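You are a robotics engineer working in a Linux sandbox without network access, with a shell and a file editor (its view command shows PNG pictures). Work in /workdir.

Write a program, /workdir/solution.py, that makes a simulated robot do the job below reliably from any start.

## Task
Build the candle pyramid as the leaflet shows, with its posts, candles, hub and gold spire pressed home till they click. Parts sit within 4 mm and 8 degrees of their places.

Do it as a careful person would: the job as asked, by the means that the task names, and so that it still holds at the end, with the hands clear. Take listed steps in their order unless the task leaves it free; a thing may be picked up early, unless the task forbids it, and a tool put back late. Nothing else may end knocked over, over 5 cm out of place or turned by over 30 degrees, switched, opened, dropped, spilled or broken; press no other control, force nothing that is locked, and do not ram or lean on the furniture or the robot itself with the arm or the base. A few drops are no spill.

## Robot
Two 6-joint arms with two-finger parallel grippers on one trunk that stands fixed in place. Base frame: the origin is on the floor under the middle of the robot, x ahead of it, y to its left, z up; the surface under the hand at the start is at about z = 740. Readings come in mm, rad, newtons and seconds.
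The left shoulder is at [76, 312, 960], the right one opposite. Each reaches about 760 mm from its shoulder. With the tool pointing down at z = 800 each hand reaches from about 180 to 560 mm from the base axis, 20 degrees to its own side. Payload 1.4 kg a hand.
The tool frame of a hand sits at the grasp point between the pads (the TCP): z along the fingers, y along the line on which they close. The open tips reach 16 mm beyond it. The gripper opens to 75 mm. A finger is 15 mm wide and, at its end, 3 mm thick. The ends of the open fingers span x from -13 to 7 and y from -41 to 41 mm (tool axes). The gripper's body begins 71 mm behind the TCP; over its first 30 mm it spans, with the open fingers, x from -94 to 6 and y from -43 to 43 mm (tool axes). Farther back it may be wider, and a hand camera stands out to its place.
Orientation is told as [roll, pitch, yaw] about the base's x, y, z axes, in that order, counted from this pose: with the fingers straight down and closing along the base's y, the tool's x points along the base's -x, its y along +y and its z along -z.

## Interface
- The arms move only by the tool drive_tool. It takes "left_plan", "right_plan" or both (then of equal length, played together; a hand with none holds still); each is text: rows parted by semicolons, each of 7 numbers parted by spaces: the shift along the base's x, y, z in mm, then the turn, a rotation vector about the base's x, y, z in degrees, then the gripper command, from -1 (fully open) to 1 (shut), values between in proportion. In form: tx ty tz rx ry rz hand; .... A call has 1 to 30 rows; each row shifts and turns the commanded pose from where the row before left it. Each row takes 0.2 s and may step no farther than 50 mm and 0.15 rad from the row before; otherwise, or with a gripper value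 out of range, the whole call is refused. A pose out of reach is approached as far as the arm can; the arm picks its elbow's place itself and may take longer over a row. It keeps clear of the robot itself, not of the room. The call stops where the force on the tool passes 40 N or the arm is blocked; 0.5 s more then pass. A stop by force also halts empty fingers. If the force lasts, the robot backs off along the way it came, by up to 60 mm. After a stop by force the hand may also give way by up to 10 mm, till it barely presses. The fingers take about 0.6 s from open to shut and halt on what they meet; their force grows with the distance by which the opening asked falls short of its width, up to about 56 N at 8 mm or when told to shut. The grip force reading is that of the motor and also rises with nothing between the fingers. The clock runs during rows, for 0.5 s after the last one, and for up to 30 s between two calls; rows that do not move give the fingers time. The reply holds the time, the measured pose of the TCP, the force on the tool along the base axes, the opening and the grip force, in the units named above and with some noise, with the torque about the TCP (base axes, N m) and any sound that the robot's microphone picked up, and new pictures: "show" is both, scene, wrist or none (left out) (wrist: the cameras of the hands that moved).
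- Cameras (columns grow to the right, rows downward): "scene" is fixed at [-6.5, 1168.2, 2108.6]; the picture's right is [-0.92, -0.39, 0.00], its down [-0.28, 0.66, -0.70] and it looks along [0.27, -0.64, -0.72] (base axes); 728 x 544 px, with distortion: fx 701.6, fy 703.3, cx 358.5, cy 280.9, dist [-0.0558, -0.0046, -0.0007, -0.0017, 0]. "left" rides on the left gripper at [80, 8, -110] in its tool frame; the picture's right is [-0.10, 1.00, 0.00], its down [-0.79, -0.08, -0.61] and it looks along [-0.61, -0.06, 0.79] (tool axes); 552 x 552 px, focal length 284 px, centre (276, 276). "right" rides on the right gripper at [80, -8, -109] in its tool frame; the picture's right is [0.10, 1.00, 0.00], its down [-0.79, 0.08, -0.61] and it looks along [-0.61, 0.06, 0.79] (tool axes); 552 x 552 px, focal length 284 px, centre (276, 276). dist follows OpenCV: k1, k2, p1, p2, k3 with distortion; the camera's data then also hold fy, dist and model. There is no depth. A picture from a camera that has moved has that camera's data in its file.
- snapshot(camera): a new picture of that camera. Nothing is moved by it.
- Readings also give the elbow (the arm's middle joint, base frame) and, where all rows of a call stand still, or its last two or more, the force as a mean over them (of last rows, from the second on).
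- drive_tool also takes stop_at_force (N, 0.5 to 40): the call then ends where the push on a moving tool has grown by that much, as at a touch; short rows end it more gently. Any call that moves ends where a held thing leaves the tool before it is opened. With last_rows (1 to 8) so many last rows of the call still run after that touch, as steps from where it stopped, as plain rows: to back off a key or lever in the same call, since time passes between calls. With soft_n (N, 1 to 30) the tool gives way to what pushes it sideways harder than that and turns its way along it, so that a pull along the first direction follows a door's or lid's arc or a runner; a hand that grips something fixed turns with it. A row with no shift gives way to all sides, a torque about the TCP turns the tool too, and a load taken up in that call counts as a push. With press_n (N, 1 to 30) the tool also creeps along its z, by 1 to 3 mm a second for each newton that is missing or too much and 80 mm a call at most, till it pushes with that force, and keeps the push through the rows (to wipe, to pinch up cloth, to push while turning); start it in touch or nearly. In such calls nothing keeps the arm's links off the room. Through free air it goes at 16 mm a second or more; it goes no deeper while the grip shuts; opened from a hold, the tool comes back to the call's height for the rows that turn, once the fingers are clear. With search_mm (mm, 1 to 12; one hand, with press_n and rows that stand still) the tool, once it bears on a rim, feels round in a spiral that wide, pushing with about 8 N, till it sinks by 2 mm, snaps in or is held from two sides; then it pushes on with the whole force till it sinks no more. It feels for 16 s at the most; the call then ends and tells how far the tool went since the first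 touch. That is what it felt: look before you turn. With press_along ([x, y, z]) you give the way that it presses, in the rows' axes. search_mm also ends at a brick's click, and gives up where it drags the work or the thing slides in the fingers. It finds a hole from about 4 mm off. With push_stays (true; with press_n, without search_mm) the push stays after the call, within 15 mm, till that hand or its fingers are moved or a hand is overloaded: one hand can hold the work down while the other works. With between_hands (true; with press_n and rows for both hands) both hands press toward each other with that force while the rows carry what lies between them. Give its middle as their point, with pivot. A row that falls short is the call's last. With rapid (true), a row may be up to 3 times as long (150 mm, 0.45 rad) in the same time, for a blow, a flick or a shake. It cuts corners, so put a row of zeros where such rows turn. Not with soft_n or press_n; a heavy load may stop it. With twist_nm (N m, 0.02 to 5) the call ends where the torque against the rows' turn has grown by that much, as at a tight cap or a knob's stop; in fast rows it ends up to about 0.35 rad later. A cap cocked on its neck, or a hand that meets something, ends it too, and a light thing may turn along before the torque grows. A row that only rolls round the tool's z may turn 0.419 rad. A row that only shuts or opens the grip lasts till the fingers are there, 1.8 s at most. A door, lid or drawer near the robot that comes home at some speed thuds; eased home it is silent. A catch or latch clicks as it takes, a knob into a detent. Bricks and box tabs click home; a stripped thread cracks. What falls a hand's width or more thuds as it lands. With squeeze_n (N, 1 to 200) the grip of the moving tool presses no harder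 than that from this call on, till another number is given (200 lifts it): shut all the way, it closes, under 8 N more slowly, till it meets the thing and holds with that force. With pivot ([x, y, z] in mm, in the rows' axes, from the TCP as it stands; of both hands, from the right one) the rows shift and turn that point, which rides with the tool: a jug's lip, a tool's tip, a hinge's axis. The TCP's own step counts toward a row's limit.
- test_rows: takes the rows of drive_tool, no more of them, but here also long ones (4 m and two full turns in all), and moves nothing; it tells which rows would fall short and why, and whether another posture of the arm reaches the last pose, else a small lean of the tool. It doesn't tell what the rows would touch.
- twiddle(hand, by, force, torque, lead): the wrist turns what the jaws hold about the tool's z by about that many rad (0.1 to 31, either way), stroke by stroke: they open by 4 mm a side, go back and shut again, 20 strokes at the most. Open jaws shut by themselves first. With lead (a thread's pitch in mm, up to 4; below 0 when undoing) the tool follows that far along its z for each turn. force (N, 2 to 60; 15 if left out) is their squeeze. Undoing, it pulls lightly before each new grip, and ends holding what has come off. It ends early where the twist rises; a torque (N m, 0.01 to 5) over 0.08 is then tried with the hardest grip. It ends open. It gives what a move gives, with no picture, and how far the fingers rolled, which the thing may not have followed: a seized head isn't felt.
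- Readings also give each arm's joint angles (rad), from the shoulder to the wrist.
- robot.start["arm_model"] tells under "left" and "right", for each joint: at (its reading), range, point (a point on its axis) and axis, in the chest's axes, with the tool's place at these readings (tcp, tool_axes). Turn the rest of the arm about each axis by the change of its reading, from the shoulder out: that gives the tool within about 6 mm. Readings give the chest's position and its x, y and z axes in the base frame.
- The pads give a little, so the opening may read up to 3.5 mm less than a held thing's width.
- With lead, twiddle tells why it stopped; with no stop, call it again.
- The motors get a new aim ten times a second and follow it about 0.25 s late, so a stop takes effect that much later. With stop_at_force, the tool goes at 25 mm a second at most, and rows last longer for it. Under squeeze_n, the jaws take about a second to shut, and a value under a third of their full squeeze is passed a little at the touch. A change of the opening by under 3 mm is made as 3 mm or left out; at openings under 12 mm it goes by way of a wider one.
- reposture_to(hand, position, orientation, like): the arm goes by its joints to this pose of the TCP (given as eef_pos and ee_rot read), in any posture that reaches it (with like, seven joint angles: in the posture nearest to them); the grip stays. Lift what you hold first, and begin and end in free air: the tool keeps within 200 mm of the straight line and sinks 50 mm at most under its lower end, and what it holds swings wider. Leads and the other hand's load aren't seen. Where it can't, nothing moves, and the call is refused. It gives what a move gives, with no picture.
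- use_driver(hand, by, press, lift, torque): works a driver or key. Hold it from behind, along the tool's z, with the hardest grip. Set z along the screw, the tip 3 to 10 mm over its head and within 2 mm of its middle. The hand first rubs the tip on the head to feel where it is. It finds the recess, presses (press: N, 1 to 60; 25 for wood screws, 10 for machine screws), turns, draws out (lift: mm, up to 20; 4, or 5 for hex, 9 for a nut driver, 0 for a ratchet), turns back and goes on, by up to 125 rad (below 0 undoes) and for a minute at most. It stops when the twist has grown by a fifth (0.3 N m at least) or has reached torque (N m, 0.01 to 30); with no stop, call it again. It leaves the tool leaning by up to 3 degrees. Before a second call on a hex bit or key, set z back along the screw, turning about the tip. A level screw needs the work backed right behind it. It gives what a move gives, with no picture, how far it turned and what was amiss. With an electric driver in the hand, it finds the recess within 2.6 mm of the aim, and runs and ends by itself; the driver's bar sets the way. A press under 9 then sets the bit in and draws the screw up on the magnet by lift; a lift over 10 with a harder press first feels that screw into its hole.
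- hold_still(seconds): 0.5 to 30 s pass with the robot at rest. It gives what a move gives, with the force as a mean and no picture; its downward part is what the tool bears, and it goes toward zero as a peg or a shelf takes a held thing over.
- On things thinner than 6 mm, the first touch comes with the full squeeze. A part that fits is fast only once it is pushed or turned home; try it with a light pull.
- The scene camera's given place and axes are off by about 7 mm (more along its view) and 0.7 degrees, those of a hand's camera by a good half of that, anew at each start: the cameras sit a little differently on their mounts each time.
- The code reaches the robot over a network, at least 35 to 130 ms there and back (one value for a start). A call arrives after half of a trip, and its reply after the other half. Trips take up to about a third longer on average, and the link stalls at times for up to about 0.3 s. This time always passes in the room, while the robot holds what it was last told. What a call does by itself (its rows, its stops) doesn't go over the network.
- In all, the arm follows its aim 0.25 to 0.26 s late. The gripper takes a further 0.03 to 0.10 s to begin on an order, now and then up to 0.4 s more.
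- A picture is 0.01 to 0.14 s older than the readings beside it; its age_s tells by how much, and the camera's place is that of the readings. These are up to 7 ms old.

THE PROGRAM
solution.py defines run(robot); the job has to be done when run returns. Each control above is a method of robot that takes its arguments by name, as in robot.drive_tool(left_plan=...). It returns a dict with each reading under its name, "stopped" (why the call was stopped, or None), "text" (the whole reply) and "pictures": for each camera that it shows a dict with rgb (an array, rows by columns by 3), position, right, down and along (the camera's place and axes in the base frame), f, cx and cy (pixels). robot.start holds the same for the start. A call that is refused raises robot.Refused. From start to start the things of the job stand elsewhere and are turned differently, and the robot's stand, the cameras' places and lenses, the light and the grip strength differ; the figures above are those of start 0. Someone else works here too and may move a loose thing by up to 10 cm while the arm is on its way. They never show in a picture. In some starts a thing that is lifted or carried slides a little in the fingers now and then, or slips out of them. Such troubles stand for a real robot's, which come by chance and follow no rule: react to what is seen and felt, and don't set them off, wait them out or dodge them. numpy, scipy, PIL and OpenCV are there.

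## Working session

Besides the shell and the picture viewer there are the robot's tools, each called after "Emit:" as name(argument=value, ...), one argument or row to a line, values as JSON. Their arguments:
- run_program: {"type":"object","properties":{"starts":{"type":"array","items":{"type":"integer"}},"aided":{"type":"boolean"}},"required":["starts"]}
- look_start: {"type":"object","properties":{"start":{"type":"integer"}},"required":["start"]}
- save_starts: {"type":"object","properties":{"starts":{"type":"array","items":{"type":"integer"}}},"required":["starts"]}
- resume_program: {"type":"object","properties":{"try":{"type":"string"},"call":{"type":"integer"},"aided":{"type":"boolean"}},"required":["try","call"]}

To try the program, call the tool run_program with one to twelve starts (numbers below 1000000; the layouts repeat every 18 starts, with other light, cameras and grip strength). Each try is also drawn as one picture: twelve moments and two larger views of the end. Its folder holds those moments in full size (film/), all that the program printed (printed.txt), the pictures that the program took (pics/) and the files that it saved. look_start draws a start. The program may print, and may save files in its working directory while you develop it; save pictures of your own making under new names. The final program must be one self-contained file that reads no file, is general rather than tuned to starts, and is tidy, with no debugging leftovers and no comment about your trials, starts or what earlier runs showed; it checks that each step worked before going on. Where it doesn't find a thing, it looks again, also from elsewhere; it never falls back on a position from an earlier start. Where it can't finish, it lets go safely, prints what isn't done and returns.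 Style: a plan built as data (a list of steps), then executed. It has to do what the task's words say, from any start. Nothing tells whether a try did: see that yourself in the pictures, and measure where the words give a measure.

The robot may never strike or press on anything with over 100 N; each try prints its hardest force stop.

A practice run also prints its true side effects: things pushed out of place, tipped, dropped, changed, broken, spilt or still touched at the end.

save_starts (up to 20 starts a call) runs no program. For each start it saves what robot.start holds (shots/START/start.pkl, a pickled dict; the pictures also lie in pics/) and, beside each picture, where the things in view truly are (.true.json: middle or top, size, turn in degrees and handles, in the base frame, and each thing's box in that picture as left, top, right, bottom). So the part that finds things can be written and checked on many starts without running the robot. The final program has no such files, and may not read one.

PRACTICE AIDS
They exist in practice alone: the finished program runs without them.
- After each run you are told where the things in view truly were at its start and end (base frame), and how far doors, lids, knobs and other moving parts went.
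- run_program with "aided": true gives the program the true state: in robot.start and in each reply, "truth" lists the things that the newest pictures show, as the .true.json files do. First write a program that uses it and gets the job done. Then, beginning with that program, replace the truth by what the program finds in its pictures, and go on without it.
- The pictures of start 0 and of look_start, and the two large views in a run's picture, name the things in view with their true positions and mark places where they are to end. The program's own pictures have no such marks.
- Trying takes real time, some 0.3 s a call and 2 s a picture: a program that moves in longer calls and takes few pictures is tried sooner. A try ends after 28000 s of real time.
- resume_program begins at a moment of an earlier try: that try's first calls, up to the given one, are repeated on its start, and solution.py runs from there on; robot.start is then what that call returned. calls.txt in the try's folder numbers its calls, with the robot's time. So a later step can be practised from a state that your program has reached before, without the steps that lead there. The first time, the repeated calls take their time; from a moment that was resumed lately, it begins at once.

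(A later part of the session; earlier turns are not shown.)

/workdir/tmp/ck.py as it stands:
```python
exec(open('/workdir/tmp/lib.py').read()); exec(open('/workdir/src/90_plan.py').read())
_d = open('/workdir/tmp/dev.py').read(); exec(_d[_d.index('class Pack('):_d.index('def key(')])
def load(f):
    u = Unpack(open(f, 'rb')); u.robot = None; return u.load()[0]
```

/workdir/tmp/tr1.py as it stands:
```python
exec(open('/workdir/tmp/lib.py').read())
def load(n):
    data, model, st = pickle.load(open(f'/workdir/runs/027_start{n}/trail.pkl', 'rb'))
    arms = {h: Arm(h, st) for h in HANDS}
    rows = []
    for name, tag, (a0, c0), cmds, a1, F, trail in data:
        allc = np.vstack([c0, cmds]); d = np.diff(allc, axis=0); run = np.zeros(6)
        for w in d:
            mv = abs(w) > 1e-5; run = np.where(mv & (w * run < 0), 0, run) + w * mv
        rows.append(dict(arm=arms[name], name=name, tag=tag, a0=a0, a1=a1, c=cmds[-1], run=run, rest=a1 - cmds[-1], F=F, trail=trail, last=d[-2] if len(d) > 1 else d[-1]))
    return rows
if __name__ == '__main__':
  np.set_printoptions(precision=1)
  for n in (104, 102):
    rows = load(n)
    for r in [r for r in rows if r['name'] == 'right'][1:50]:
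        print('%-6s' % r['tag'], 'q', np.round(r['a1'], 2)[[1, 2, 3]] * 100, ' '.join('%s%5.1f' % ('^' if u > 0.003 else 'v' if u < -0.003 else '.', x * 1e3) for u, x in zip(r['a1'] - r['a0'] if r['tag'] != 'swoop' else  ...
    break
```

```bash
cd /workdir && cat src/75_seat.py src/80_build.py
```

```text
# ---------------------------------------------------------------- setting a held part in its seat

SPOTS = np.mgrid[-6:6.1:0.3, -5.1:5.2:0.3].reshape(2, -1).T     # outward from the arm's foot, and sideways
PRESS = (7, 12, 16, 20, 25, 30)                                 # newtons
TOUCHES = 20


class Seating:
    """The held part, and the seat on the host that it is to go into."""

    def __init__(self, builder, arm, host, seat):
        self.moves, self.builder, self.arm, self.host, self.seat = builder.moves, builder, arm, host, seat
        self.part, self.kind, self.clicks = arm.load, arm.load.kind, builder.world.clicks
        self.dip, self.past = (4.0, 1.4) if self.kind.gentle else (5.5, 2.7)    # under a rim: aimed at, and counted as in
        T = host.pose() @ seat
        x, y = unit(T[:2, 0] if self.kind.lean else T[:2, 3] - arm.foot)
        self.outward = np.array([[x, -y], [y, x]])

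    def goal(self, height, aside=(0, 0)):
        """The tool's pose that holds the part over its seat."""
        T = shifted(self.host.pose() @ self.seat, np.r_[self.outward @ aside, height])
        return self.tipped(T, self.kind.lean)

    def tipped(self, T, angle):
        """The tool's pose when the part has the pose T and is then tipped about its foot."""
        return T @ pose(self.kind.foot, turn((0, angle, 0))) @ pose(-self.kind.foot) @ inverse(self.part.local)

    def offset(self):
        """Where the part's foot is from its seat: outward, sideways and up."""
        way = carry(self.part.pose(), self.kind.foot) - carry(self.host.pose() @ self.seat, self.kind.foot)
        return np.r_[way[:2] @ self.outward, way[2]]

    def foot(self):
        return carry(self.part.local, self.kind.foot)

    def look(self):
        self.builder.look_at_load(self.arm, self.host)

    def caught(self, starts):
        """For each place of touching down, the chance of dropping into a seat that lies at each spot.

        An arm that is held up on its way down slides outward, so a touch on a firm host sweeps a short line.
        """
        way, (middle, half) = SPOTS - np.reshape(starts, (-1, 1, 2)), (0.3, 1.0) if self.kind.gentle else (1.2, 1.9)
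        return 0.8 * np.exp(-((way[..., 0] - middle) / half) ** 4 - (way[..., 1] / self.kind.play) ** 2)

    def insert(self):
        planned = self.goal(0)
        self.moves.travel(self.arm, self.goal(self.kind.rims[0] + 24))
        self.look()
        if np.linalg.norm(gap_between(planned, self.goal(0))[:2]) > 25:
            raise Trouble(f"the {self.host.kind.name} has been moved")
        for rim, floor, stroke in zip(self.kind.rims, (*np.add(self.kind.rims[1:], 2), -1), (11, 6)):
            self.enter(rim, floor, stroke)

    def enter(self, rim, floor, stroke):
        """Touches down where the seat is likeliest, given the pictures and the misses, till the part is past the rim."""
        sight = unit(self.arm.camera.pose()[:2, 2]) @ self.outward
        belief = (1 + ((SPOTS @ sight / 1.1) ** 2 + (SPOTS @ (-sight[1], sight[0]) / 0.6) ** 2) / 4) ** -3
        for _ in range(TOUCHES):
            chances = self.caught(SPOTS) @ belief
            for patience in (0.7, 0.55, 0.3, 0):
                self.moves.swoop(self.arm, self.goal(rim + 1.8, SPOTS[chances.argmax()]), stroke)
                self.look()
                sweep = self.caught(self.offset()[:2])[0]
                if sweep @ belief > patience * chances.max():
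                    break
            self.lower(rim - self.dip)
            if self.offset()[2] > rim - 3.5 and not self.kind.gentle:
                self.moves.coax(self.arm, self.foot(), 5)
            self.builder.shake(self.host)
            if self.offset()[2] < rim - self.past:
                if self.kind.lean:
                    self.moves.line(self.arm, self.tipped(shifted(self.part.pose(), -UP * 3), -self.kind.lean), stride=3, free=False)
                self.sink(floor)
                if self.offset()[2] < rim - 4.5:
                    return
            belief *= 1 - sweep
        raise Trouble(f"the {self.kind.name} does not go into its seat")

    def lower(self, height, back=0.0):
        way = self.offset()[2] - height
        if way > 0:
            goal = shifted(self.arm.pose(), -np.r_[self.outward[:, 0] * back, way])
            self.moves.line(self.arm, goal, stride=2 + way / 12, free=False)

    def sink(self, floor):
        """Lowers the part till it is down or is held up; by short stages, if it must not be dragged aside."""
        first, stalls = self.offset(), 0
        for _ in range(8):
            out, _, height = self.offset()
            if height < floor + 2.5 or stalls > self.kind.gentle:
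                return
            self.lower(max(floor, height - (5.5 if self.kind.gentle else 99)), np.clip(out - first[0], -1, 1))
            stalls = stalls + 1 if self.offset()[2] > height - 1.2 else 0

    def bottom_out(self):
        """Works the part down to the bottom. One that has to click is pressed harder till it does."""
        kind, world, height = self.kind, self.builder.world, np.inf
        while not kind.gentle and 1.5 + 2 * kind.click < self.offset()[2] < height - 0.3:
            height = self.offset()[2]
            self.moves.coax(self.arm, self.foot(), min(height + 3, 9))
        if not kind.click and self.offset()[2] > (1.5 if kind.gentle else -np.inf):
            self.moves.push(self.arm, 3, self.foot())
        for force in PRESS if kind.click else ():
            *aside, height = self.offset()
            if world.clicks > self.clicks or height > 4 + force / 3 or np.linalg.norm(aside) > 7 + force / 2:
                return
            self.moves.push(self.arm, force, self.foot())


# ---------------------------------------------------------------- building

PICK_MARGIN, PLACE_MARGIN, STRADDLE_MARGIN = 7.0, 3.0, 4.0      # of each open finger from the part
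RELEASE = 2 * PLACE_MARGIN + 1.5            # by how much the fingers open to let go
AWKWARD = 9.0                               # the cost of a move from which on another way is sought

# Views of the table: the point looked at, the distance, the elevation and the turn from the arm's own direction.
SURVEY = [((470, -330), 400, 50, 0), ((500, -120), 430, 44, -12), ((460, -30), 370, 58, 14),
          ((470, 330), 400, 50, 0), ((350, 210), 330, 66, 8), ((500, 120), 430, 44, 12), ((460, 30), 370, 58, -14)]
SEARCH = [((x, side * y), 340, elevation, side * aside) for elevation, aside in ((62, 15), (50, -22))
          for x in (350, 470, 590) for y in (60, 240, 430) for side in (1, -1)]


def viewpoint(arm, target, distance, elevation, side=0.0):
    """The tool pose from which the camera sees a point, well below the fingertips."""
    azimuth = bearing(target[:2] - arm.foot) + side * DEG
    eye = target - distance * turn(UP * azimuth) @ turn((0, elevation * DEG, 0))[:, 0]
    return tool_at(eye, (elevation - 72) * DEG, azimuth) @ pose(-arm.camera.local[:3, 3])


def cheapest(plans):
    return min(plans, key=lambda plan: plan[0])


class Builder:
    def __init__(self, robot):
        self.world = World(robot.start)
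        self.sight, self.moves = Sight(robot, self.world), Moves(robot, self.world)
        self.arms = list(self.world.arms.values())
        self.base, self.rotor = self.world.all(BASE)[0], self.world.all(TURNTABLE)[0]
        self.active = None

    # ------------------------------------------------------------ finding

    def home(self, arm):
        return tool_at((285, np.sign(arm.foot[1]) * 330, 1000), -15 * DEG)

    def use(self, arm):
        """Parks the other arm, if that one worked last."""
        if self.active not in (None, arm):
            self.moves.travel(self.active, self.home(self.active))
        self.active = arm

    def missing(self):
        return [body for body in self.world.kit if body.parent is None and not body.found]

    def look_over(self, target, distance, elevation, side):
        """Looks at a point of the table with the nearer hand, and seeks there what is missing."""
        arm = self.world.arms[HANDS[target[1] < 0]]
        self.use(arm)
        self.moves.travel(arm, viewpoint(arm, np.r_[target, TABLE], distance, elevation, side))
        view = self.sight.look(arm)
        if [body for body in self.missing() if self.sight.locate(view, body)]:
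            self.sight.refine(view)

    def survey(self, step):
        """Learns how the cameras sit, and looks over the table with both hands."""
        if self.active is None:
            for arm in self.arms:
                self.sight.calibrate(arm)
                self.moves.glide(arm, [arm.angles_for(self.home(arm))])
        for view in SURVEY:
            self.look_over(*view)
        self.search((400, 0))

    def search(self, around):
        """Looks for what is missing from more and more places."""
        for view in sorted(SEARCH, key=lambda view: np.linalg.norm(np.subtract(view[0], around)) - 6 * view[2]):
            if not self.missing():
                return
            with suppress(Trouble):
                self.look_over(*view)
        if self.missing():
            raise Trouble(f"the {self.missing()[0].kind.name} is not to be seen")

    # ------------------------------------------------------------ choosing

    def obstacles(self, part):
        return Obstacles(placed(body for body in self.world.parts if body is not part))

    def carry_plan(self, part, start, goal, bound=np.inf):
        """The cheapest (cost, arm, grip) that takes a part from one pose to another."""
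        obstacles, kind, best = self.obstacles(part), part.kind, (np.inf, None, None)
        for arm in self.arms:
            pick, place = Access(arm, kind, start, obstacles, PICK_MARGIN - 2), Access(arm, kind, goal, obstacles, PLACE_MARGIN)
            cost, grip = best_grip(pick, place, kind.period, min(bound, best[0]))
            best = cheapest([best, (cost, arm, grip)])
        return best

    def place_plan(self, arm, goal):
        """The cost of holding the part, as it lies in the fingers, at the goal, and its best turn there."""
        part, kind = arm.load, arm.load.kind
        spins = np.arange(0, 2 * np.pi - 0.01, kind.period or 5 * DEG)
        choices = np.array([[at(0, 0, 0, spin) @ inverse(part.local) for spin in spins]]), np.zeros(1)
        cost, grip = Access(arm, kind, goal, self.obstacles(part), PLACE_MARGIN, choices).best()
        return cost, grip @ part.local

    def parts_plan(self, parts, goal, bound=np.inf):
        """The cheapest (cost, arm, grip, part) that brings one of the parts to a pose."""
        best = (np.inf, None, None, None)
        for part in parts:
            best = cheapest([best, (*self.carry_plan(part, part.pose(), goal, min(bound, best[0])), part)])
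        return best

    def best_rotor_turn(self, parts, host, seat):
        """The turn of the rotor after which a seat on it is easiest to fill: in line with the arm and the axis.

        A vane's slot lies a little ahead of that line, which leaves reach for turning on to the next one.
        """
        lead, weight = (15 * DEG, 8) if parts[0].kind is VANE else (0, 2)
        local, best = self.rotor.local, (AWKWARD + 3, 0.0)
        for angle in sorted(np.arange(-180, 180, 12) * DEG, key=abs):
            effort = (angle != 0) * 0.5 + abs(angle) / 3
            self.rotor.local = at(0, 0, 0, angle) @ local
            axis, goal = self.rotor.pose()[:2, 3], host.pose() @ seat
            cost, arm, _, _ = self.parts_plan(parts, goal, best[0] - effort)
            if arm:
                aslant = bearing(goal[:2, 3] - axis) - bearing(axis - arm.foot) - lead
                best = min(best, (cost + effort + weight * np.sin(aslant) ** 2, angle))
        self.rotor.local = local
        return best[1]

    def stops(self, part):
        """Poses on free spots of the table in which the part can be left for a moment, the handiest first."""
        reach = np.linalg.norm(part.kind.solid.skin[:, :2], axis=1).max()
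        spots = np.mgrid[290:620:40, -460:440:40, TABLE:TABLE + 1].reshape(3, -1).T
        room = self.obstacles(part).tree.query(spots + UP * 10)[0] - reach
        costs = np.hypot(spots[:, 0] - 350, spots[:, 1] / 2) / 100 + lack(room, 70, 25)
        yaws = heading(part.pose()) + np.array([0] if part.kind.headings > 3 else [0, 40, -40]) * DEG
        return [at(*spots[index], yaw) for index in np.argsort(costs) if room[index] > 15 for yaw in yaws]

    # ------------------------------------------------------------ handling

    def shake(self, host):
        """After a touch, the base may have slid a little and the rotor may have turned."""
        self.world.loosen(self.base, spread(0.4, 0, 0, 0.25))
        if self.rotor in host.chain():
            self.world.loosen(self.rotor, spread(0.15, 0.25, 0, 3))
            self.sight.spun = self.rotor

    def reach(self, arm, part, grip, opening):
        """Brings the open fingers down on both sides of a part."""
        moves, sight, kind = self.moves, self.sight, part.kind
        self.use(arm)
        arm.opening = min(opening, OPENING)
        planned = part.pose() @ grip
        moves.travel(arm, shifted(planned, UP * hover_height(kind, part.pose(), planned)))
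        sight.look(arm, part)
        if np.linalg.norm(gap_between(planned, part.pose() @ grip) * (1, 1, 1, 60, 60, 60)) > 16:
            raise Trouble(f"the {kind.name} has been moved")
        moves.line(arm, shifted(part.pose() @ grip, UP * 40), shifted(part.pose() @ grip, UP * 14))
        sight.look(arm, part)
        moves.line(arm, part.pose() @ grip)
        for _ in range(3):
            if np.linalg.norm(gap_between(part.pose() @ grip, arm.pose())[:3]) > 2:
                moves.swoop(arm, part.pose() @ grip, 10)

    def take(self, arm, part, grip):
        """Closes the fingers on a part."""
        self.reach(arm, part, grip, part.kind.width + 2 * PICK_MARGIN)
        self.moves.grip(arm, 0.0)
        if not -7 < arm.gap - part.kind.width < 6:
            raise Trouble(f"the fingers missed the {part.kind.name}", part)

    def hold(self, arm, part, grip):
        self.take(arm, part, grip)
        self.world.hand_over(part, arm, np.array([0.4, 1.0, 0.4, 0.015, 0.015, 0.015]))
        arm.load = part

    def pick(self, arm, part, grip):
        self.hold(arm, part, grip)
        self.moves.rise(arm, part.kind.rims[0] + 22)
        self.look_at_load(arm)

    def look_at_load(self, arm, *needed):
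        if arm.gap < arm.load.kind.width - 7:
            raise Trouble(f"the {arm.load.kind.name} has slipped out")
        self.world.loosen(arm.load, spread(0.15, 0.4))
        self.sight.look(arm, arm.load, *needed)

    def let_go(self, arm, parent):
        """The held part stays where it is, on this parent."""
        part = arm.load
        self.moves.relax(arm)
        self.world.hand_over(part, parent, spread(0.8, 1.0))
        arm.load = None
        self.moves.grip(arm, arm.gap + RELEASE)
        self.moves.rise(arm, hover_height(part.kind, part.pose(), arm.pose()))
        self.sight.look(arm, part)

    def set_down(self, arm, T):
        """Sets the held part on the table."""
        part = arm.load
        T = T @ self.place_plan(arm, T)[1]
        self.moves.travel(arm, shifted(T, UP * 24) @ inverse(part.local))
        self.look_at_load(arm)
        self.moves.swoop(arm, shifted(T, UP * 2) @ inverse(part.local), 10)
        self.moves.line(arm, shifted(arm.pose(), UP * (T[2, 3] - part.pose()[2, 3] - 2)), stride=2, free=False)
        self.let_go(arm, None)
        self.world.put(part, None, at(*part.pose()[:2, 3], TABLE, heading(part.pose())), spread(2, 0.05, 0.05, 2))

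    def relay(self, parts, goal):
        """Takes one of the parts to a place on the table from which a hand can bring it to the goal."""
        best = (2 * AWKWARD, None)
        for rank, stop in enumerate(self.stops(parts[0])):
            if best[0] < 3 + rank / 10:
                break
            onward = self.carry_plan(parts[0], stop, goal, min(AWKWARD, best[0] - 0.5))[0]
            if onward < np.inf:
                cost, *plan = self.parts_plan(parts, stop, best[0] - onward)
                best = cheapest([best, (cost + onward, *plan, stop)])
        if best[1]:
            _, arm, grip, part, stop = best
            self.pick(arm, part, grip)
            self.set_down(arm, stop)

    def misfit(self, part, host, seat):
        """By how much a part is aside from its seat, above it, and turned."""
        gap = gap_between(alike(part.kind, host.pose() @ seat, part.pose()), part.pose())
        return np.linalg.norm(gap[:2]), gap[2], np.linalg.norm(gap[3:])

    def turn_rotor(self, yaw, tolerance):
        """Turns the turntable, with all that it carries, to this angle on the base."""
        for _ in range(8):
            wanted = wrap(yaw - heading(self.rotor.local))
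            if abs(wanted) < tolerance:
                return
            strokes = int(abs(wanted) / (95 * DEG)) + 1
            plans = (self.stroke_plan(wanted / count) for count in (strokes, strokes + 1, 2 * strokes + 2))
            plan = next((plan for plan in plans if plan[0] < AWKWARD), None)
            if plan is None:
                raise Trouble("no hand can turn the turntable")
            self.stroke(*plan[1:])
        raise Trouble("the turntable does not turn as it should")

    def stroke_plan(self, angle):
        """The cheapest (cost, arm, grip, handle, way to hold it, angle) that turns the rotor by this angle."""
        vanes, hubs = ([body for body in self.world.all(kind) if body.seat] for kind in (VANE, HUB))
        handles = [(vane, way) for vane in vanes for way in STRADDLES] or [(body, body.kind) for body in hubs or [self.rotor]]
        local, plans = self.rotor.local, []
        for handle, way in handles:
            ends = []
            for self.rotor.local in (local @ at(0, 0, 0, angle), local):
                obstacles = self.obstacles(handle)
                ends.append([Access(arm, way, handle.pose(), obstacles, PLACE_MARGIN + 1) for arm in self.arms])
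            for arm, end, start in zip(self.arms, *ends):
                cost, grip = best_grip(start, end, 2 * np.pi)
                plans.append((cost + 1.5 * (arm is not self.active), arm, grip, handle, way, angle))
        return cheapest(plans)

    def stroke(self, arm, grip, handle, way, angle):
        """Takes the rotor round by a handle. A vane is only straddled, so that nothing tugs at the shaft."""
        moves, rotor = self.moves, self.rotor
        touch, lag = np.sign(angle) * np.array(STRADDLES.get(way, (0, 0))) * DEG
        if way in STRADDLES:
            self.reach(arm, handle, grip, way.width + 2 * STRADDLE_MARGIN)
        else:
            self.take(arm, handle, grip)
        axis, tool = pose(rotor.pose()[:3, 3]), arm.pose()
        steps = np.linspace(0, angle + lag, int(abs(angle + lag) / (6 * DEG)) + 2)[1:]
        moves.line(arm, *(axis @ at(0, 0, 0, a) @ inverse(axis) @ tool for a in (*steps, angle + lag - touch)), free=False)
        rotor.local = rotor.local @ at(0, 0, 0, gap_between(tool, arm.pose())[5] - lag + touch)
        self.shake(rotor)
        if way not in STRADDLES:
            moves.relax(arm)
            moves.grip(arm, arm.gap + RELEASE)
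        moves.rise(arm, hover_height(handle.kind, handle.pose(), arm.pose()))
        self.sight.look(arm, handle)

    def spare(self, kind):
        """The parts of a kind that are still to be fitted; one that is on the pyramid already goes first."""
        parts = [body for body in self.world.all(kind) if not body.seat]
        return [body for body in parts if self.base in body.chain()] or parts

    def fetch(self, step, host):
        """Picks up a part in such a way that it can be brought to the step's seat."""
        parts = self.spare(step.kind)
        if self.rotor in host.chain() and step.seat[:2, 3].any():
            self.aim(step)
        if self.parts_plan(parts, host.pose() @ step.seat)[0] > AWKWARD:
            self.relay(parts, host.pose() @ step.seat)
        cost, arm, grip, part = self.parts_plan(parts, host.pose() @ step.seat)
        if cost == np.inf:
            raise Trouble(f"no hand can bring the {step.kind.name} to its seat")
        self.pick(arm, part, grip)

    def put_aside(self, arm):
        """Sets the held part on a free spot of the table."""
        stop = next((T for T in self.stops(arm.load) if self.place_plan(arm, T)[0] < 4), None)
        if stop is None:
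            raise Trouble(f"there is no place to put the {arm.load.kind.name} down")
        self.set_down(arm, stop)

    # ------------------------------------------------------------ the steps

    def aim(self, step):
        """Turns the rotor so that the step's seat is easy to fill."""
        angle = self.best_rotor_turn(self.spare(step.kind), self.world.all(step.host)[0], step.seat)
        self.turn_rotor(heading(self.rotor.local) + angle, 12 * DEG)

    def fit(self, step):
        """Fetches a part and sets it in its seat. One that is in there already is not lifted, only pressed down."""
        world, kind = self.world, step.kind
        host, part = world.all(step.host)[0], self.spare(kind)[0]
        aside, height, _ = self.misfit(part, host, step.seat)
        if not self.active.load and aside < 3 and height < kind.rims[-1] - 3:
            cost, arm, grip = self.carry_plan(part, part.pose(), part.pose())
            if cost == np.inf:
                raise Trouble(f"no hand can get at the {kind.name}")
            self.hold(arm, part, grip)
            seating = Seating(self, arm, host, alike(kind, step.seat, inverse(host.pose()) @ part.pose()))
        else:
            if not self.active.load:
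                self.fetch(step, host)
            arm, part = self.active, self.active.load
            cost, spin = self.place_plan(arm, host.pose() @ step.seat)
            if cost == np.inf:
                self.put_aside(arm)
                raise Trouble(f"the {kind.name} lay badly in the fingers")
            seating = Seating(self, arm, host, step.seat @ spin)
            seating.insert()
        seating.bottom_out()
        self.let_go(arm, host)
        aside, height, angle = self.misfit(part, host, step.seat)
        if world.clicks <= seating.clicks if kind.click else np.hypot(aside, height) > 3.2 or angle > 7 * DEG:
            raise Trouble(f"the {kind.name} is not home", part)
        part.seat = step
        seat = host.pose() @ step.seat
        world.put(part, host, seat @ at(0, 0, 0, wrap(heading(inverse(seat) @ part.pose()), kind.period or 1e-6)), spread(0.4, 0.7, 0.4, 2))

    def align(self, step):
        self.turn_rotor(heading(step.seat), 3.5 * DEG)

    def finish(self, step):
        """Leaves the hands empty and clear of the work."""
        self.moves.retreat(self.active, 30)
        if self.active.load:
            self.put_aside(self.active)
        self.moves.travel(self.active, self.home(self.active))

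    def recover(self, suspect):
        """Gets the hand clear, and finds what has been lost."""
        arm = self.active
        self.moves.relax(arm)
        if arm.load and (arm.gap < arm.load.kind.width - 7 or suspect is arm.load):
            suspect, arm.load = arm.load, None
            self.world.lose(suspect)
        if not arm.load and arm.opening == 0:
            self.moves.grip(arm, max(arm.gap + 8, 30))
        self.moves.retreat(arm, 50)
        if suspect:
            place = suspect.pose()[:2, 3].clip((300, -480), (620, 420))
            self.look_over(tuple(place.tolist()), 340, 55, 0)
            for body in suspect.chain()[::-1]:
                if merit(self.sight.quality, [body])[0] < SURE:
                    self.world.lose(body)
                    break
            self.search(place)
```

```bash
cd /workdir && cat src/90_plan.py src/95_run.py; cat tmp/dev.py; cat tmp/mock.py; cat tmp/sub.py tmp/lg.sh tmp/tb.sh
```

```text
# ---------------------------------------------------------------- the plan

class Step:
    """An action of the builder. To fit is to set a part of some kind in a seat on its host."""

    def __init__(self, action, kind=None, host=None, seat=np.eye(4)):
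        self.action, self.kind, self.host, self.seat = action, kind, host, seat

    def __str__(self):
        return f"{self.action} the {self.kind.name}" if self.kind else self.action


HUB_SEAT = at(0, 0, SHAFT_TOP, 30 * DEG)
VANE_SEATS = [at(0, 0, HUB_TOP, k * 60 * DEG) @ at(SLOT, 0, 0) @ IN_SLOT for k in (1, 2, 3, 4, 5, 0)]
PLAN = [
    Step("survey"),
    Step("fit", TURNTABLE, BASE, at(0, 0, WASHER_TOP, -40 * DEG)),
    Step("fit", TOADSTOOL, TURNTABLE, at(*PEGS[1], DISC_TOP)),
    *(Step("fit", FIR, TURNTABLE, at(*PEGS[k], DISC_TOP)) for k in (0, 2)),
    Step("aim", VANE, TURNTABLE, HUB_SEAT @ VANE_SEATS[0]),
    *(Step("fit", POST, BASE, at(*HOLES[k], BASE_TOP)) for k in (2, 0, 1)),
    *(Step("fit", CANDLE, BASE, at(*CUPS[k], 21.6)) for k in (2, 0, 1)),
    Step("fit", CROWN, BASE, at(0, 0, BASE_TOP + POST_TOP)),
    Step("fit", HUB, TURNTABLE, HUB_SEAT),
    *(Step("fit", VANE, HUB, seat) for seat in VANE_SEATS),
    Step("fit", SPIRE, HUB, at(0, 0, HUB_TOP)),
    Step("align", TURNTABLE),
    Step("finish"),
]


TRIES = 4


def carry_out(builder, step):
    """Does one step; after a trouble it recovers and tries again. Returns the trouble that it gave up on."""
    trouble = None
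    for _ in range(TRIES):
        try:
            if trouble:
                builder.recover(getattr(trouble, 'suspect', None))
            getattr(builder, step.action)(step)
            return None
        except (Trouble, builder.moves.robot.Refused) as error:
            trouble = error
            print(f"{step}: {error}")
    return trouble


def run(robot):
    builder = Builder(robot)
    for index, step in enumerate(PLAN):
        if carry_out(builder, step):
            print("Not done: " + ", ".join(map(str, PLAN[index:])))
            carry_out(builder, Step("finish"))
            return
    print("The pyramid is built.")


# ======== development harness
import pickle, time, os, glob, functools, traceback, sys
np.set_printoptions(linewidth=220, suppress=True, precision=2)
LOG = open('out.txt', 'w'); T0 = time.time(); ST = {'calls': 0, 'time': 0, 'depth': 0, 'pic': 0, 'truth': []}
def note(*a): print('%3d %4d %4d' % (ST['calls'], ST['time'], time.time() - T0), ' ' * ST['depth'], *a, file=LOG, flush=True)
def brief(x):
    if isinstance(x, Arm): return x.name
    if isinstance(x, Body): return x.kind.name if x.kind else '?'
    if isinstance(x, Kind): return x.name
    if isinstance(x, Step): return str(x)
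    if isinstance(x, np.ndarray) and x.shape == (4, 4):
        z = x[:3, 2]; return '<%.1f %.1f %.1f p%d h%d>' % (*x[:3, 3], np.degrees(np.arccos(min(1, abs(z[2])))), np.degrees(np.arctan2(x[0, 1] * -1, x[1, 1])))
    if isinstance(x, (float, np.floating)): return '%.2f' % x
    if isinstance(x, (int, str, bool, np.bool_)) or x is None: return str(x)
    if isinstance(x, tuple) and len(x) < 7: return '(' + ' '.join(map(brief, x)) + ')'
    return ''
def trace(cls, name, after=None):
    f = getattr(cls, name)
    @functools.wraps(f)
    def g(self, *a, **k):
        if after is None: note(name, *map(brief, a))
        ST['depth'] += 1
        try: r = f(self, *a, **k)
        finally: ST['depth'] -= 1
        if after: note(name, *after(self, r, *a, **k))
        return r
    setattr(cls, name, g)
class Spy:
    def __init__(s, robot): s.robot, s.start, s.Refused = robot, robot.start, robot.Refused
    def __getattr__(s, n):
        def call(**k):
            if ST['calls'] > MAX_CALLS: raise Abort
            r = getattr(s.robot, n)(**k); ST['calls'] += 1; ST['time'] = r.get('time', ST['time'])
            if 'left_eef_pos' in r: ST['last'] = (r['time'], r['left_eef_pos'], r['right_eef_pos'])
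            extra = [l for l in r['text'].split('\n') if l and not l.startswith(('time', 'left_', 'right_', 'chest', 'picture')) and 'joints allow' not in l and not l.startswith('stops so far')]
            if extra and n != 'snapshot': note('!!', ' / '.join(extra)[:400])
            if 'truth' in r and r.get('pictures'): ST['truth'] = r['truth']
            return r
        return call
def tip(arm):
    b = arm.load
    return carry(b.pose(), (0, 0, b.solid.skin[:, 2].min())) if b else arm.pose()[:3, 3]
def off(self, arm):
    if not arm.load or 'seat' not in ST or ST['seat'].part is not arm.load: return ''
    return 'OFF %s tilt %.1f' % (ST['seat'].offset(), np.degrees(np.arccos(min(1, arm.load.pose()[2, 2]))))
TRUE = {'pyramid base': (BASE, 32), 'turntable': (TURNTABLE, 81), 'little fir': (FIR, 27), 'little toadstool': (TOADSTOOL, 20.5), 'turned post': (POST, 63.5), 'red candle': (CANDLE, 35), 'fan hub': (HUB, 16)}
_look = Sight.look
def look(self, arm, *needed):
    pic = self.picture; keep = []
    self.picture = lambda a: keep.append(pic(a)) or keep[-1]
    try: return _look(self, arm, *needed)
    finally:
        del self.picture
        v = keep[0]; self.world.arrange(v); im = cv2.resize(v.rgb.astype('u1')[:, :, ::-1], None, fx=2, fy=2, interpolation=cv2.INTER_CUBIC)
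        for b in self.world.parts + arm.fingers:
            for p in v.outline(b.solid, b.pose())[1]: cv2.circle(im, tuple(int(x) for x in ((p + .5) * 2 - .5) * 16), 12, (255, 0, 255), -1, cv2.LINE_AA, 4)
        cv2.imwrite('v%04d.jpg' % ST['calls'], im[::-1, ::-1][330:])
        pickle.dump((v.rgb.astype('u1'), arm.name, v.pose, arm.pose(), arm.gap, [(b.kind.name, b.pose(), self.quality.get(b), b is arm.load) for b in self.world.parts], ST['truth']), open('p%04d.pkl' % ST['calls'], 'wb'))
        q = self.quality; show = list(needed) + [b for b in q if b not in needed and b.kind and (b.kind is BASE or q[b][0] < SURE and q[b][1] > 30)]
        note('look', arm.name, ' '.join('%s %.2f/%d' % (b.kind.name[:6], *q.get(b, (0, 0))) for b in show), off(self, arm), 'hand %s' % arm.load.local[:3, 3] if arm.load else '')
Sight.look = look
for n in ('reach', 'stroke', 'put_aside', 'aim', 'pick', 'let_go', 'turn_rotor', 'fit', 'align', 'search', 'relay', 'set_down', 'recover', 'survey', 'inspect'):
    if hasattr(Builder, n): trace(Builder, n)
for n in ('enter', 'sink', 'bottom_out'): trace(Seating, n)
_sinit = Seating.__init__
def sinit(self, *a): _sinit(self, *a); ST['seat'] = self; note('seating')
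Seating.__init__ = sinit
_tinit = Trouble.__init__
class Abort(Exception): pass
def tinit(self, *a):
    note('TROUBLE', a[0]); _tinit(self, *a); ST['troubles'] = ST.get('troubles', 0) + 1
    if ST['troubles'] > MAX_TROUBLES: raise Abort
MAX_TROUBLES = 99; MAX_CALLS = 1000
Trouble.__init__ = tinit
trace(Builder, 'misfit', lambda s, r, *a: ('%.2f aside %.2f high %.1f deg, clicks %d' % (r[0], r[1], r[2] / DEG, s.world.clicks),))
trace(Builder, 'stroke_plan', lambda s, r, *a: (brief(r),))
trace(Sight, 'best_spin', lambda s, r, *a: ('%.0f' % (r / DEG),))
trace(Moves, 'coax', lambda s, r, arm, *a: ('F', arm.force, off(s, arm)))
trace(Sight, 'locate', lambda s, r, v, b, **k: (b.kind.name, r, brief(b.pose()) if r else ''))
trace(Sight, 'mend', lambda s, r, v, b: (b.kind.name, s.quality.get(b), brief(b.pose())))
trace(Moves, 'travel', lambda s, r, arm, T: (arm.name, brief(T), gap_between(T, arm.pose())[:3], 'q3 %.2f' % arm.angles[2]))
trace(Moves, 'line', lambda s, r, arm, *T, **k: (brief(T[-1]), 'err', gap_between(T[-1], arm.pose())[:3], 'F', arm.force, off(s, arm)))
trace(Moves, 'push', lambda s, r, arm, f, *a: (f, 'F', arm.force, 'gap', arm.gap, off(s, arm)))
trace(Moves, 'relax', lambda s, r, arm: ('F', arm.force, off(s, arm)))
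trace(Moves, 'grip', lambda s, r, arm, o: (brief(o), 'gap', arm.gap, 'F', arm.force))
class Pack(pickle.Pickler):
    def persistent_id(s, o):
        if isinstance(o, (Kind, Solid, Step)): return next(i for i, x in enumerate(shared()) if x is o)
        if isinstance(o, Spy): return 'robot'
        if isinstance(o, type) and o.__name__ in CLASSES: return o.__name__
class Unpack(pickle.Unpickler):
    def persistent_load(s, i): return s.robot if i == 'robot' else globals()[i] if isinstance(i, str) else shared()[i]
CLASSES = 'Builder World Arm Body Sight Moves'.split()
def shared():
    kinds = [BASE, POST_RACK, VANE_RACK, TURNTABLE, FIR, TOADSTOOL, POST, CANDLE, CROWN, HUB, VANE, SPIRE]
    return kinds + [k.solid for k in kinds] + FINGERS + [PALM] + PLAN
def key(last): return '%.1f_%s' % (last[0], '_'.join('%.0f' % x for x in (*last[1], *last[2])))
def checkpoint(b, index):
    a = b.active; b.moves.send(a, [a.command])
    with open('ck_%s.pkl' % key(ST['last']), 'wb') as f: Pack(f).dump((b, index, ST['calls']))
    note('CHECKPOINT before step', index, 'call', ST['calls'], 'real %d s' % (time.time() - T0))
def begin(robot):
    robot = Spy(robot); st = robot.start
    if st.get('time', 0) > 1:
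        now = np.r_[st['time'], st['left_eef_pos'], st['right_eef_pos']]
        far = lambda f: np.abs(np.float64(os.path.basename(f)[3:-4].split('_')) - now).max()
        f = min(sorted(glob.glob('/workdir/runs/*/ck_*.pkl'), reverse=True), key=far); note('resume', f, now); assert far(f) < 4, now
        u = Unpack(open(f, 'rb')); u.robot = robot; b, index, ST['calls'] = u.load(); w = b.world
        if not hasattr(w, 'clicks'):
            w.clicks = sum(bool(p.seat) and p.kind.click for p in w.kit); index += index >= 5
            for p in w.kit:
                if p.seat and PLAN.index(p.seat) >= 5: p.seat = PLAN[PLAN.index(p.seat) + 1]
            for p, (_, T) in zip(w.all(VANE), RACKS[VANE_RACK]): p.local = T
            rack = w.all(VANE_RACK)[0]; rack.local = rack.local @ at(-4, 0, 0)
        return b, index
    return Builder(robot), -1
def run(robot):
    b, first = begin(robot); first = max(first, 0)
    try:
        for i in range(first, min(len(PLAN), first + STEPS)):
            note('=== STEP', i, PLAN[i])
            if carry_out(b, PLAN[i]): note('GAVE UP'); print('GAVE UP at', i); break
            checkpoint(b, i + 1)
    except Exception:
        note(traceback.format_exc()); print(traceback.format_exc()[-300:])
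# smoke test of the whole plan with perfect sight and no contact: mock.py start
import sys, json, pickle, os
os.makedirs('/tmp/mock', exist_ok=True); os.chdir('/tmp/mock')
exec(compile(open('/workdir/solution.py').read(), 'solution.py', 'exec'))
from scipy.spatial.transform import Rotation as Rot
k = int(sys.argv[1]); st = pickle.load(open(f'/workdir/shots/{k}/start.pkl', 'rb'))
things = [t for t in json.load(open(f'/workdir/shots/{k}/pics/000_scene.true.json'))['things']]
tr = lambda n: [t for t in things if t['name'] == n]
class Fake:
    Refused = type('Refused', (Exception,), {})
    def __init__(s):
        s.start = st; s.t = 0; s.arms = {n: Arm(n, st) for n in HANDS}; s.cmd = {n: a.forward(a.command)[0] for n, a in s.arms.items()}; s.r = dict(st)
    def drive_tool(s, **kw):
        n = 'left' if 'left_plan' in kw else 'right'; rows = np.array([[float(x) for x in r.split()] for r in kw[n + '_plan'].split(';')]); assert len(rows) <= 30
        for r in rows:
            assert np.linalg.norm(r[:3]) <= 50 and np.linalg.norm(r[3:6]) * DEG <= .15 and abs(r[6]) <= 1, r
            s.cmd[n] = moved(s.cmd[n], np.r_[r[:3], r[3:6] * DEG])
        T = s.cmd[n]; s.t += .2 * len(rows) + .5; gap = (1 - r[6]) / 2 * 75
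        if gap < 1: gap = min(B.world.kit, key=lambda b: np.linalg.norm(carry(b.pose(), b.solid.skin) - T[:3, 3], axis=1).min() + 99 * (not b.kind.width)).kind.width if not B.world.arms[n].load else B.world.arms[n].load.kind.width
        s.r.update({'time': s.t, n + '_eef_pos': T[:3, 3], n + '_ee_rot': Rot.from_matrix(T[:3, :3] @ np.diag([-1., 1, -1])).as_euler('xyz'), n + '_finger_gap': gap, 'text': '', 'stopped': None})
        return dict(s.r)
def place(w):
    def put(kind, x, y, yaw=0, i=0): w.put(w.all(kind)[i], None, at(x, y, TABLE, yaw * DEG), np.zeros(6))
    t = tr('pyramid base')[0]; put(BASE, *t['centre'][:2], t['yaw'] + 90)
    t = tr('turntable')[0]; put(TURNTABLE, *t['centre'][:2], t['yaw'] + 90)
    for i, c in enumerate(([t['centre'] for t in tr('little fir')] + [(330, 300), (300, 230)])[:2]): put(FIR, *c[:2], 0, i)
    put(TOADSTOOL, *([t['centre'] for t in tr('little toadstool')] + [(400, 150)])[0][:2])
    t = tr('crown plate')[0]; put(CROWN, *t['centre'][:2], t['yaw'] + 90)
    c = np.mean([t['centre'] for t in tr('turned post') + tr('red candle')], 0); put(POST_RACK, *c[:2], tr('turned post')[0]['yaw'] + 90)
    c = np.mean([t['centre'] for t in tr('fan vane')], 0); y = tr('fan vane')[0]['yaw']; put(VANE_RACK, *(c[:2] - 36 * np.array([np.cos(y * DEG), np.sin(y * DEG)])), y)
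    put(HUB, 540, -450); put(SPIRE, 620, -420)
def fake_look(self, arm, *needed): note('look', arm.name); self.spun = None; self.quality = {b: (.8, 100) for b in self.world.parts}
Sight.look = fake_look; Sight.calibrate = lambda s, a: None
def fake_push(self, arm, force, point): self.world.clicks += force > 10
Moves.push = fake_push; Moves.coax = lambda s, arm, p, d: s.line(arm, shifted(arm.pose(), -UP * min(d, 1.5)), free=False)
_init = Builder.__init__
def init(self, robot):
    global B; _init(self, robot); B = self; place(self.world)
Builder.__init__ = init; checkpoint = lambda b, i: None
run(Fake()); print(k, 'calls', ST['calls'], 'time', ST['time'], 'real', time.time() - T0)
def sub(p, *pairs):
    p='/workdir/'+p; s=open(p).read()
    for a,b in zip(pairs[::2],pairs[1::2]):
        assert s.count(a)==1,(p,a,s.count(a)); s=s.replace(a,b)
    open(p,'w').write(s)
def between(p, a, b, new):
    p='/workdir/'+p; s=open(p).read(); assert s.count(a)==1,(a,s.count(a)); i=s.index(a); j=s.index(b,i) if b else len(s)
    open(p,'w').write(s[:i]+new+s[j:])
#!/bin/bash
# lg.sh run from to : the log between two call numbers
awk -v a=$2 -v b=$3 '$1+0>=a && $1+0<=b {$2="";$3=""; print}' /workdir/runs/$1/out.txt | sed -e 's/  */ /g' -e 's/\[ /[/g' -e 's/np.float64//' | cut -c1-${4:-150}
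#!/bin/bash
# tb.sh runprefix : troubles and sounds other than snaps
for d in /workdir/runs/$1*; do echo "== $(basename $d) $(grep CHECKPOINT $d/out.txt | tail -1 | awk '{print "step",$7,"call",$9,"real",$11}')"
grep -h "TROUBLE\|!!" $d/out.txt | grep -v "heard: snap$" | awk '{$2="";$3="";print}' | sed -e 's/  */ /g' -e 's/TROUBLE/T/' -e 's/!! heard://' -e 's/the //g' | cut -c1-${2:-70} | uniq -f1 | tr '\n' '|'; echo; done
```

```bash
cd /workdir && cat tmp/tr7.py; echo ------; cat tmp/tr6.py; echo -----; cat tmp/exp2.py; cat tmp/z1.py; ls runs | tail -30
```

```text
exec(open("/workdir/tmp/tr6.py").read().rsplit("if __name__", 1)[0])
np.set_printoptions(precision=2)
F0 = np.array([3.7, 9.5, 13, 12.5, 7, 6.5]); NOISE = np.array([2.5, 3.7, 5.3, 5.3, 3, 2.6])
def ev(qd=0.1, qr=0.2, sb=2, sf=1.2, grav=1.0, trav=1.4, jump=0, qb=0, use=('travel', 'line', 'swoop', 'rise', 'lower'), rho=0):
    E = {}
    rng = np.random.default_rng(0)
    for R in SETS:
        x = np.r_[np.zeros(6), 0, 4, 0, 0, 0, 0, F0]; P = np.diag(np.r_[[5] * 3, [10] * 3, [sb] * 6, [sf] * 6] ** 2.); off = np.zeros(6); first = True
        for k, r in enumerate(R):
            if jump and k % 50 == 25: off += rng.normal(0, 1, 6) * (4, 4, 4, 10, 10, 10); P[:6, :6] += np.diag([16, 16, 16, 100, 100, 100])
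            Ji = np.linalg.inv(r['J'] * np.array([1e-3] * 3 + [1] * 3)[:, None])
            H = np.hstack([Ji, np.eye(6), -np.diag(r['d'])]); y = r['rest'] * 1e3 + Ji @ off
            y[1] += r['d'][1] * grav * (r['g'][1] - 4.1)
            ok = r['ok']; inn = (y - H @ x)
            if k > 6:
                tag = r['tag'] + ('1' if r['tag'] == 'swoop' and R[k - 1]['tag'] != 'swoop' else '')
                E.setdefault(tag, []).append(r['J'][:3] @ (inn * ok) / 1e3)
            P += np.diag(np.r_[[qd] * 3, [qr] * 3, [qb] * 6, [0] * 6] ** 2.)
            if r['tag'] not in use: continue
            s = NOISE * (trav if r['tag'] == 'travel' else 1); N = np.diag(s ** 2); N[2, 3] = N[3, 2] = rho * s[2] * s[3]
            S = (H @ P @ H.T + N)[ok][:, ok]; K = P @ H[ok].T @ np.linalg.inv(S); x = x + K @ inn[ok]; P = P - K @ H[ok] @ P
    return ' '.join('%s %s' % (k, np.sqrt(np.mean(np.square(v), 0))) for k, v in sorted(E.items()))
E = {}
for R in SETS:
    for k, r in enumerate(R[7:], 7):
        tag = r['tag'] + ('1' if r['tag'] == 'swoop' and R[k - 1]['tag'] != 'swoop' else '')
        E.setdefault(tag, []).append(r['J'][:3] @ ((r['rest'] - np.where(r['run'] > 0, r['trail'][1], r['trail'][0])) * r['ok']))
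print('old  ', ' '.join('%s %s' % (k, np.sqrt(np.mean(np.square(v), 0))) for k, v in sorted(E.items())))
for kw in (dict(), dict(qd=0.3), dict(qd=0.6), dict(qd=0.3, qr=1), dict(qd=0.3, grav=0), dict(qd=0.3, sb=0), dict(qd=0.3, sb=4), dict(qd=0.3, sf=0), dict(qd=0.3, qb=0.5), dict(qd=.3, rho=-.8), dict(qd=.3, trav=2.5), dict(qd=.3, use=('travel', 'line', 'swoop')), dict(qd=.3, jump=1)):
    print(kw); print('     ', ev(**kw))
------
exec(open('/workdir/tmp/tr1.py').read().split("if __name__")[0])
np.set_printoptions(precision=1)
SETS = []
for n in (104, 102, 110, 101):
  rows = load(n)
  for name in HANDS:
    R = [r for r in rows if r['name'] == name and r['tag'] not in ('rest', 'home')]
    for r in R:
        T, J, piv = r['arm'].forward(r['a1']); r['J'] = J; mv = r['a1'] - r['a0']; r['d'] = np.sign(r['run'])
        r['ok'] = (r['run'] != 0) & ((abs(mv) > 0.006) & (np.sign(mv) == r['d']) | (r['tag'] == 'swoop') | (r['tag'] == 'travel'))
        # gravity torque (N m): masses at elbow, wrist, hand
        ax = J[3:].T; pts = [(piv[1] + piv[2]) / 2, (piv[2] + piv[3]) / 2, carry(T, (-20, 0, -110))]; ms = [1.3, 1.2, 0.9]; first = [1, 2, 5]
        r['g'] = np.array([sum(m * 9.81 * np.cross(p - piv[j], -UP) @ ax[j] for p, m, f in zip(pts, ms, first) if j <= f) for j in range(6)]) / 1e3
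    SETS.append(R)
if __name__ == '__main__':
  for j in range(6):
    X, y, tags = [], [], []
    for s, R in enumerate(SETS):
        for r in R:
            if not r['ok'][j]: continue
            x = np.zeros(16 + 5); x[s] = 1; x[8 + s] = -r['d'][j]; g = r['g'][j] - np.mean([q['g'][j] for q in R])
            x[16] = g; x[17] = -r['d'][j] * (abs(r['g'][j]) - np.mean([abs(q['g'][j]) for q in R])); x[18] = -r['d'][j] * (r['tag'] == 'travel'); x[19] = -r['d'][j] * (r['tag'] in ('line', 'rise')); x[20] = -r['d'][j] * (r['tag'] == 'lower')
            X.append(x); y.append(r['rest'][j] * 1e3); tags.append(r['tag'])
    X, y, tags = np.array(X), np.array(y), np.array(tags); c = np.linalg.lstsq(X.T @ X + 0.1 * np.eye(21), X.T @ y, rcond=None)[0]; e = y - X @ c
    print(j, 'bias', c[:8], 'fric', c[8:16], 'g %.2f g*d %.2f travel %.1f line %.1f lower %.1f' % tuple(c[16:]), 'gmean %.1f sd %.1f' % (np.mean([r['g'][j] for r in R]), np.std([r['g'][j] for r in R])), {t: round(float(e[tags == t].std()), 1) for t in set(tags.tolist())})
-----
import pickle, time
def run(robot):
    w = World(robot.start); rng = np.random.default_rng(1); data = []; last = {}
    class Spy:
        def drive_tool(s, **k):
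            r = robot.drive_tool(**k); last['r'] = r; return r
    m = Moves(Spy(), w); send = m.send; tag = ['']
    def spy(arm, commands):
        before = arm.angles.copy(), arm.command.copy()
        try: send(arm, commands)
        finally: data.append((arm.name, tag[0], before, np.array(commands), arm.angles.copy(), last['r'], arm.trail.copy()))
    m.send = spy
    arm = w.arms['right']
    for p, pitch, az in (((480, -60, 980), 40, 30), ((380, -400, 930), 25, -10), ((420, -200, 950), 35, 40)):
        T = tool_at(p, -pitch * DEG, az * DEG)
        tag[0] = 'travel'; m.glide(arm, [arm.angles_for(shifted(T, UP * 45))])
        tag[0] = 'line'; m.line(arm, T)
        tag[0] = 'swoop'
        for _ in range(4): m.swoop(arm, shifted(T, np.r_[rng.normal(0, 1, 2), 0]), 11)
        tag[0] = 'rest'; m.send(arm, [arm.command] * 3)
        tag[0] = 'lower'
        for _ in range(4): m.line(arm, shifted(arm.pose(), -UP * 2), stride=2.4, free=False)
        tag[0] = 'rise'; m.rise(arm, 45)
    pickle.dump((data, robot.start['arm_model'], {k: v for k, v in robot.start.items() if k != 'pictures'}), open('trail.pkl', 'wb'))
exec(open('/workdir/tmp/ck.py').read())
def last(run):
    f = max(glob.glob(f'/workdir/runs/{run}/ck_*.pkl'), key=lambda f: float(os.path.basename(f).split('_')[1])); u = Unpack(open(f, 'rb')); u.robot = None
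    return u.load()
if __name__ == '__main__' and len(sys.argv) > 1:
  for n in sys.argv[1:]:
    b, i, c = last('026_start' + n); w = b.world; s = PLAN[i]; host = w.all(s.host)[0]; arm = b.arms[1]
    print('==', n, i, 'base', b.base.pose()[:2, 3], 'rotor', heading(b.rotor.local) / DEG, 'seat', heading(host.pose() @ s.seat) / DEG, 'radial', bearing(b.base.pose()[:2, 3] - arm.foot) / DEG, np.linalg.norm(b.base.pose()[:2, 3] - arm.foot))
    def costs(A):
        raw = A.cost.ravel().copy()
        for k in np.ndindex(A.cost.shape):
            if A.cost[k] < np.inf: A.check(k)
        return ' '.join('  - ' if r == np.inf else '  x ' if c == np.inf else '%4.1f' % c for r, c in zip(raw, A.cost.ravel()))
    for p in b.spare(VANE): print('pick ', p.pose()[:2, 3].round(), costs(Access(arm, VANE, p.pose(), b.obstacles(p), 5)))
    local = b.rotor.local
    for d in (-30, -15, 0, 15, 30):
        b.rotor.local = local; b.rotor.local = local @ at(0, 0, 0, bearing(b.base.pose()[:2, 3] - arm.foot) + d * DEG - heading(host.pose() @ s.seat))
        print('place', d, costs(Access(arm, VANE, host.pose() @ s.seat, b.obstacles(p), 3)))
    b.rotor.local = local; print('turn', b.best_rotor_turn(b.spare(VANE), host, s.seat) / DEG)
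016_start9
017_start0
017_start12
017_start3
017_start5
017_start9
018_start3
019_start3
020_start3
021_start3
022_start3
023_start3
024_start3
025_start3
026_start100
026_start101
026_start102
026_start103
026_start104
026_start105
026_start106
026_start107
026_start109
026_start110
027_start101
027_start102
027_start104
027_start110
028_start102
028_start104
```

```bash
cd /workdir && bash tmp/tb.sh 026
```

```text
== 026_start100 step 17 call 498 real 1864
124 T turntable has been moved|216 !! stopped in row 4 (left hand): arm was blocked; commanded pose i|216 T left arm stopped short|217 !! stopped in row 8 (left hand): arm was blocked; commanded pose i|217 T left arm stopped short|218 !! stopped in row 8 (left hand): arm was blocked; commanded pose i|218 T left arm stopped short|219  snap / stopped in row 8 (left hand): arm was blocked; commanded p|219 T left arm stopped short|498 T no hand can bring vane to its seat|if MAX_TS: raise Abort|
== 026_start101 step 14 call 422 real 1450
380  pop, pop|381  snap, snap|422 T no hand can bring vane to its seat|
== 026_start102 step 12 call 347 real 1174
232 !! stopped in row 2 (left hand): arm was blocked; commanded pose i|232 T left arm stopped short|233  snap / stopped in row 8 (left hand): arm was blocked; commanded p|233 T left arm stopped short|360 T crown plate does not show where it should|367 T right arm finds no clear way|372 T left arm finds no clear way|379 T right arm finds no clear way|389 T no hand can bring crown plate to its seat|if MAX_TS: raise Abort|
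== 026_start103 step 23 call 766 real 3237
239  snap / stopped in row 2 (left hand): arm was blocked; commanded p|239 T left arm stopped short|330  snap / stopped in row 3 (left hand): arm was blocked; commanded p|330 T left arm stopped short|565 T vane is not home|
== 026_start104 step 19 call 635 real 2599
194  snap / stopped in row 3 (left hand): arm was blocked; commanded p|194 T left arm stopped short|287  snap / stopped in row 3 (right hand): arm was blocked; commanded |287 T right arm stopped short|581  pop|713 T vane does not show where it should|716 T right arm did not get there|722 !! stopped in row 5 (right hand): force on tool passed its limit a|722 T right arm stopped short|
== 026_start105 step 15 call 520 real 1870
108 !! stopped in row 7 (left hand): held thing left tool; commanded p|108 T left arm stopped short|227 !! stopped in row 3 (left hand): arm was blocked; commanded pose i|227 T left arm stopped short|228  snap / stopped in row 8 (left hand): arm was blocked; commanded p|228 T left arm stopped short|255 !! stopped in row 4 (left hand): arm was blocked; commanded pose i|255 T left arm stopped short|256  snap / stopped in row 7 (left hand): arm was blocked; commanded p|256 T left arm stopped short|454  pop, pop|455  snap, snap|457  pop|520 T no hand can bring vane to its seat|542 T right arm finds no clear way|if MAX_TS: raise Abort|
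== 026_start106 step 17 call 516 real 1964
516 T no hand can bring vane to its seat|
== 026_start107 step 15 call 407 real 1447
407 T no hand can bring vane to its seat|
== 026_start109 step 15 call 408 real 1435
433 T vane does not show where it should|
== 026_start110 step 12 call 354 real 1255
203  snap / stopped in row 2 (left hand): arm was blocked; commanded p|203 T left arm stopped short|225  snap / stopped in row 3 (left hand): arm was blocked; commanded p|225 T left arm stopped short|251 !! stopped in row 4 (left hand): arm was blocked; commanded pose i|251 T left arm stopped short|252  snap / stopped in row 9 (left hand): arm was blocked; commanded p|252 T left arm stopped short|374 !! stopped in row 5 (right hand): held thing left tool; commanded |374 T right arm stopped short|381 T right arm finds no clear way|390 T left arm finds no clear way|395 T right arm finds no clear way|416 T no hand can bring crown plate to its seat|if MAX_TS: raise Abort|
```

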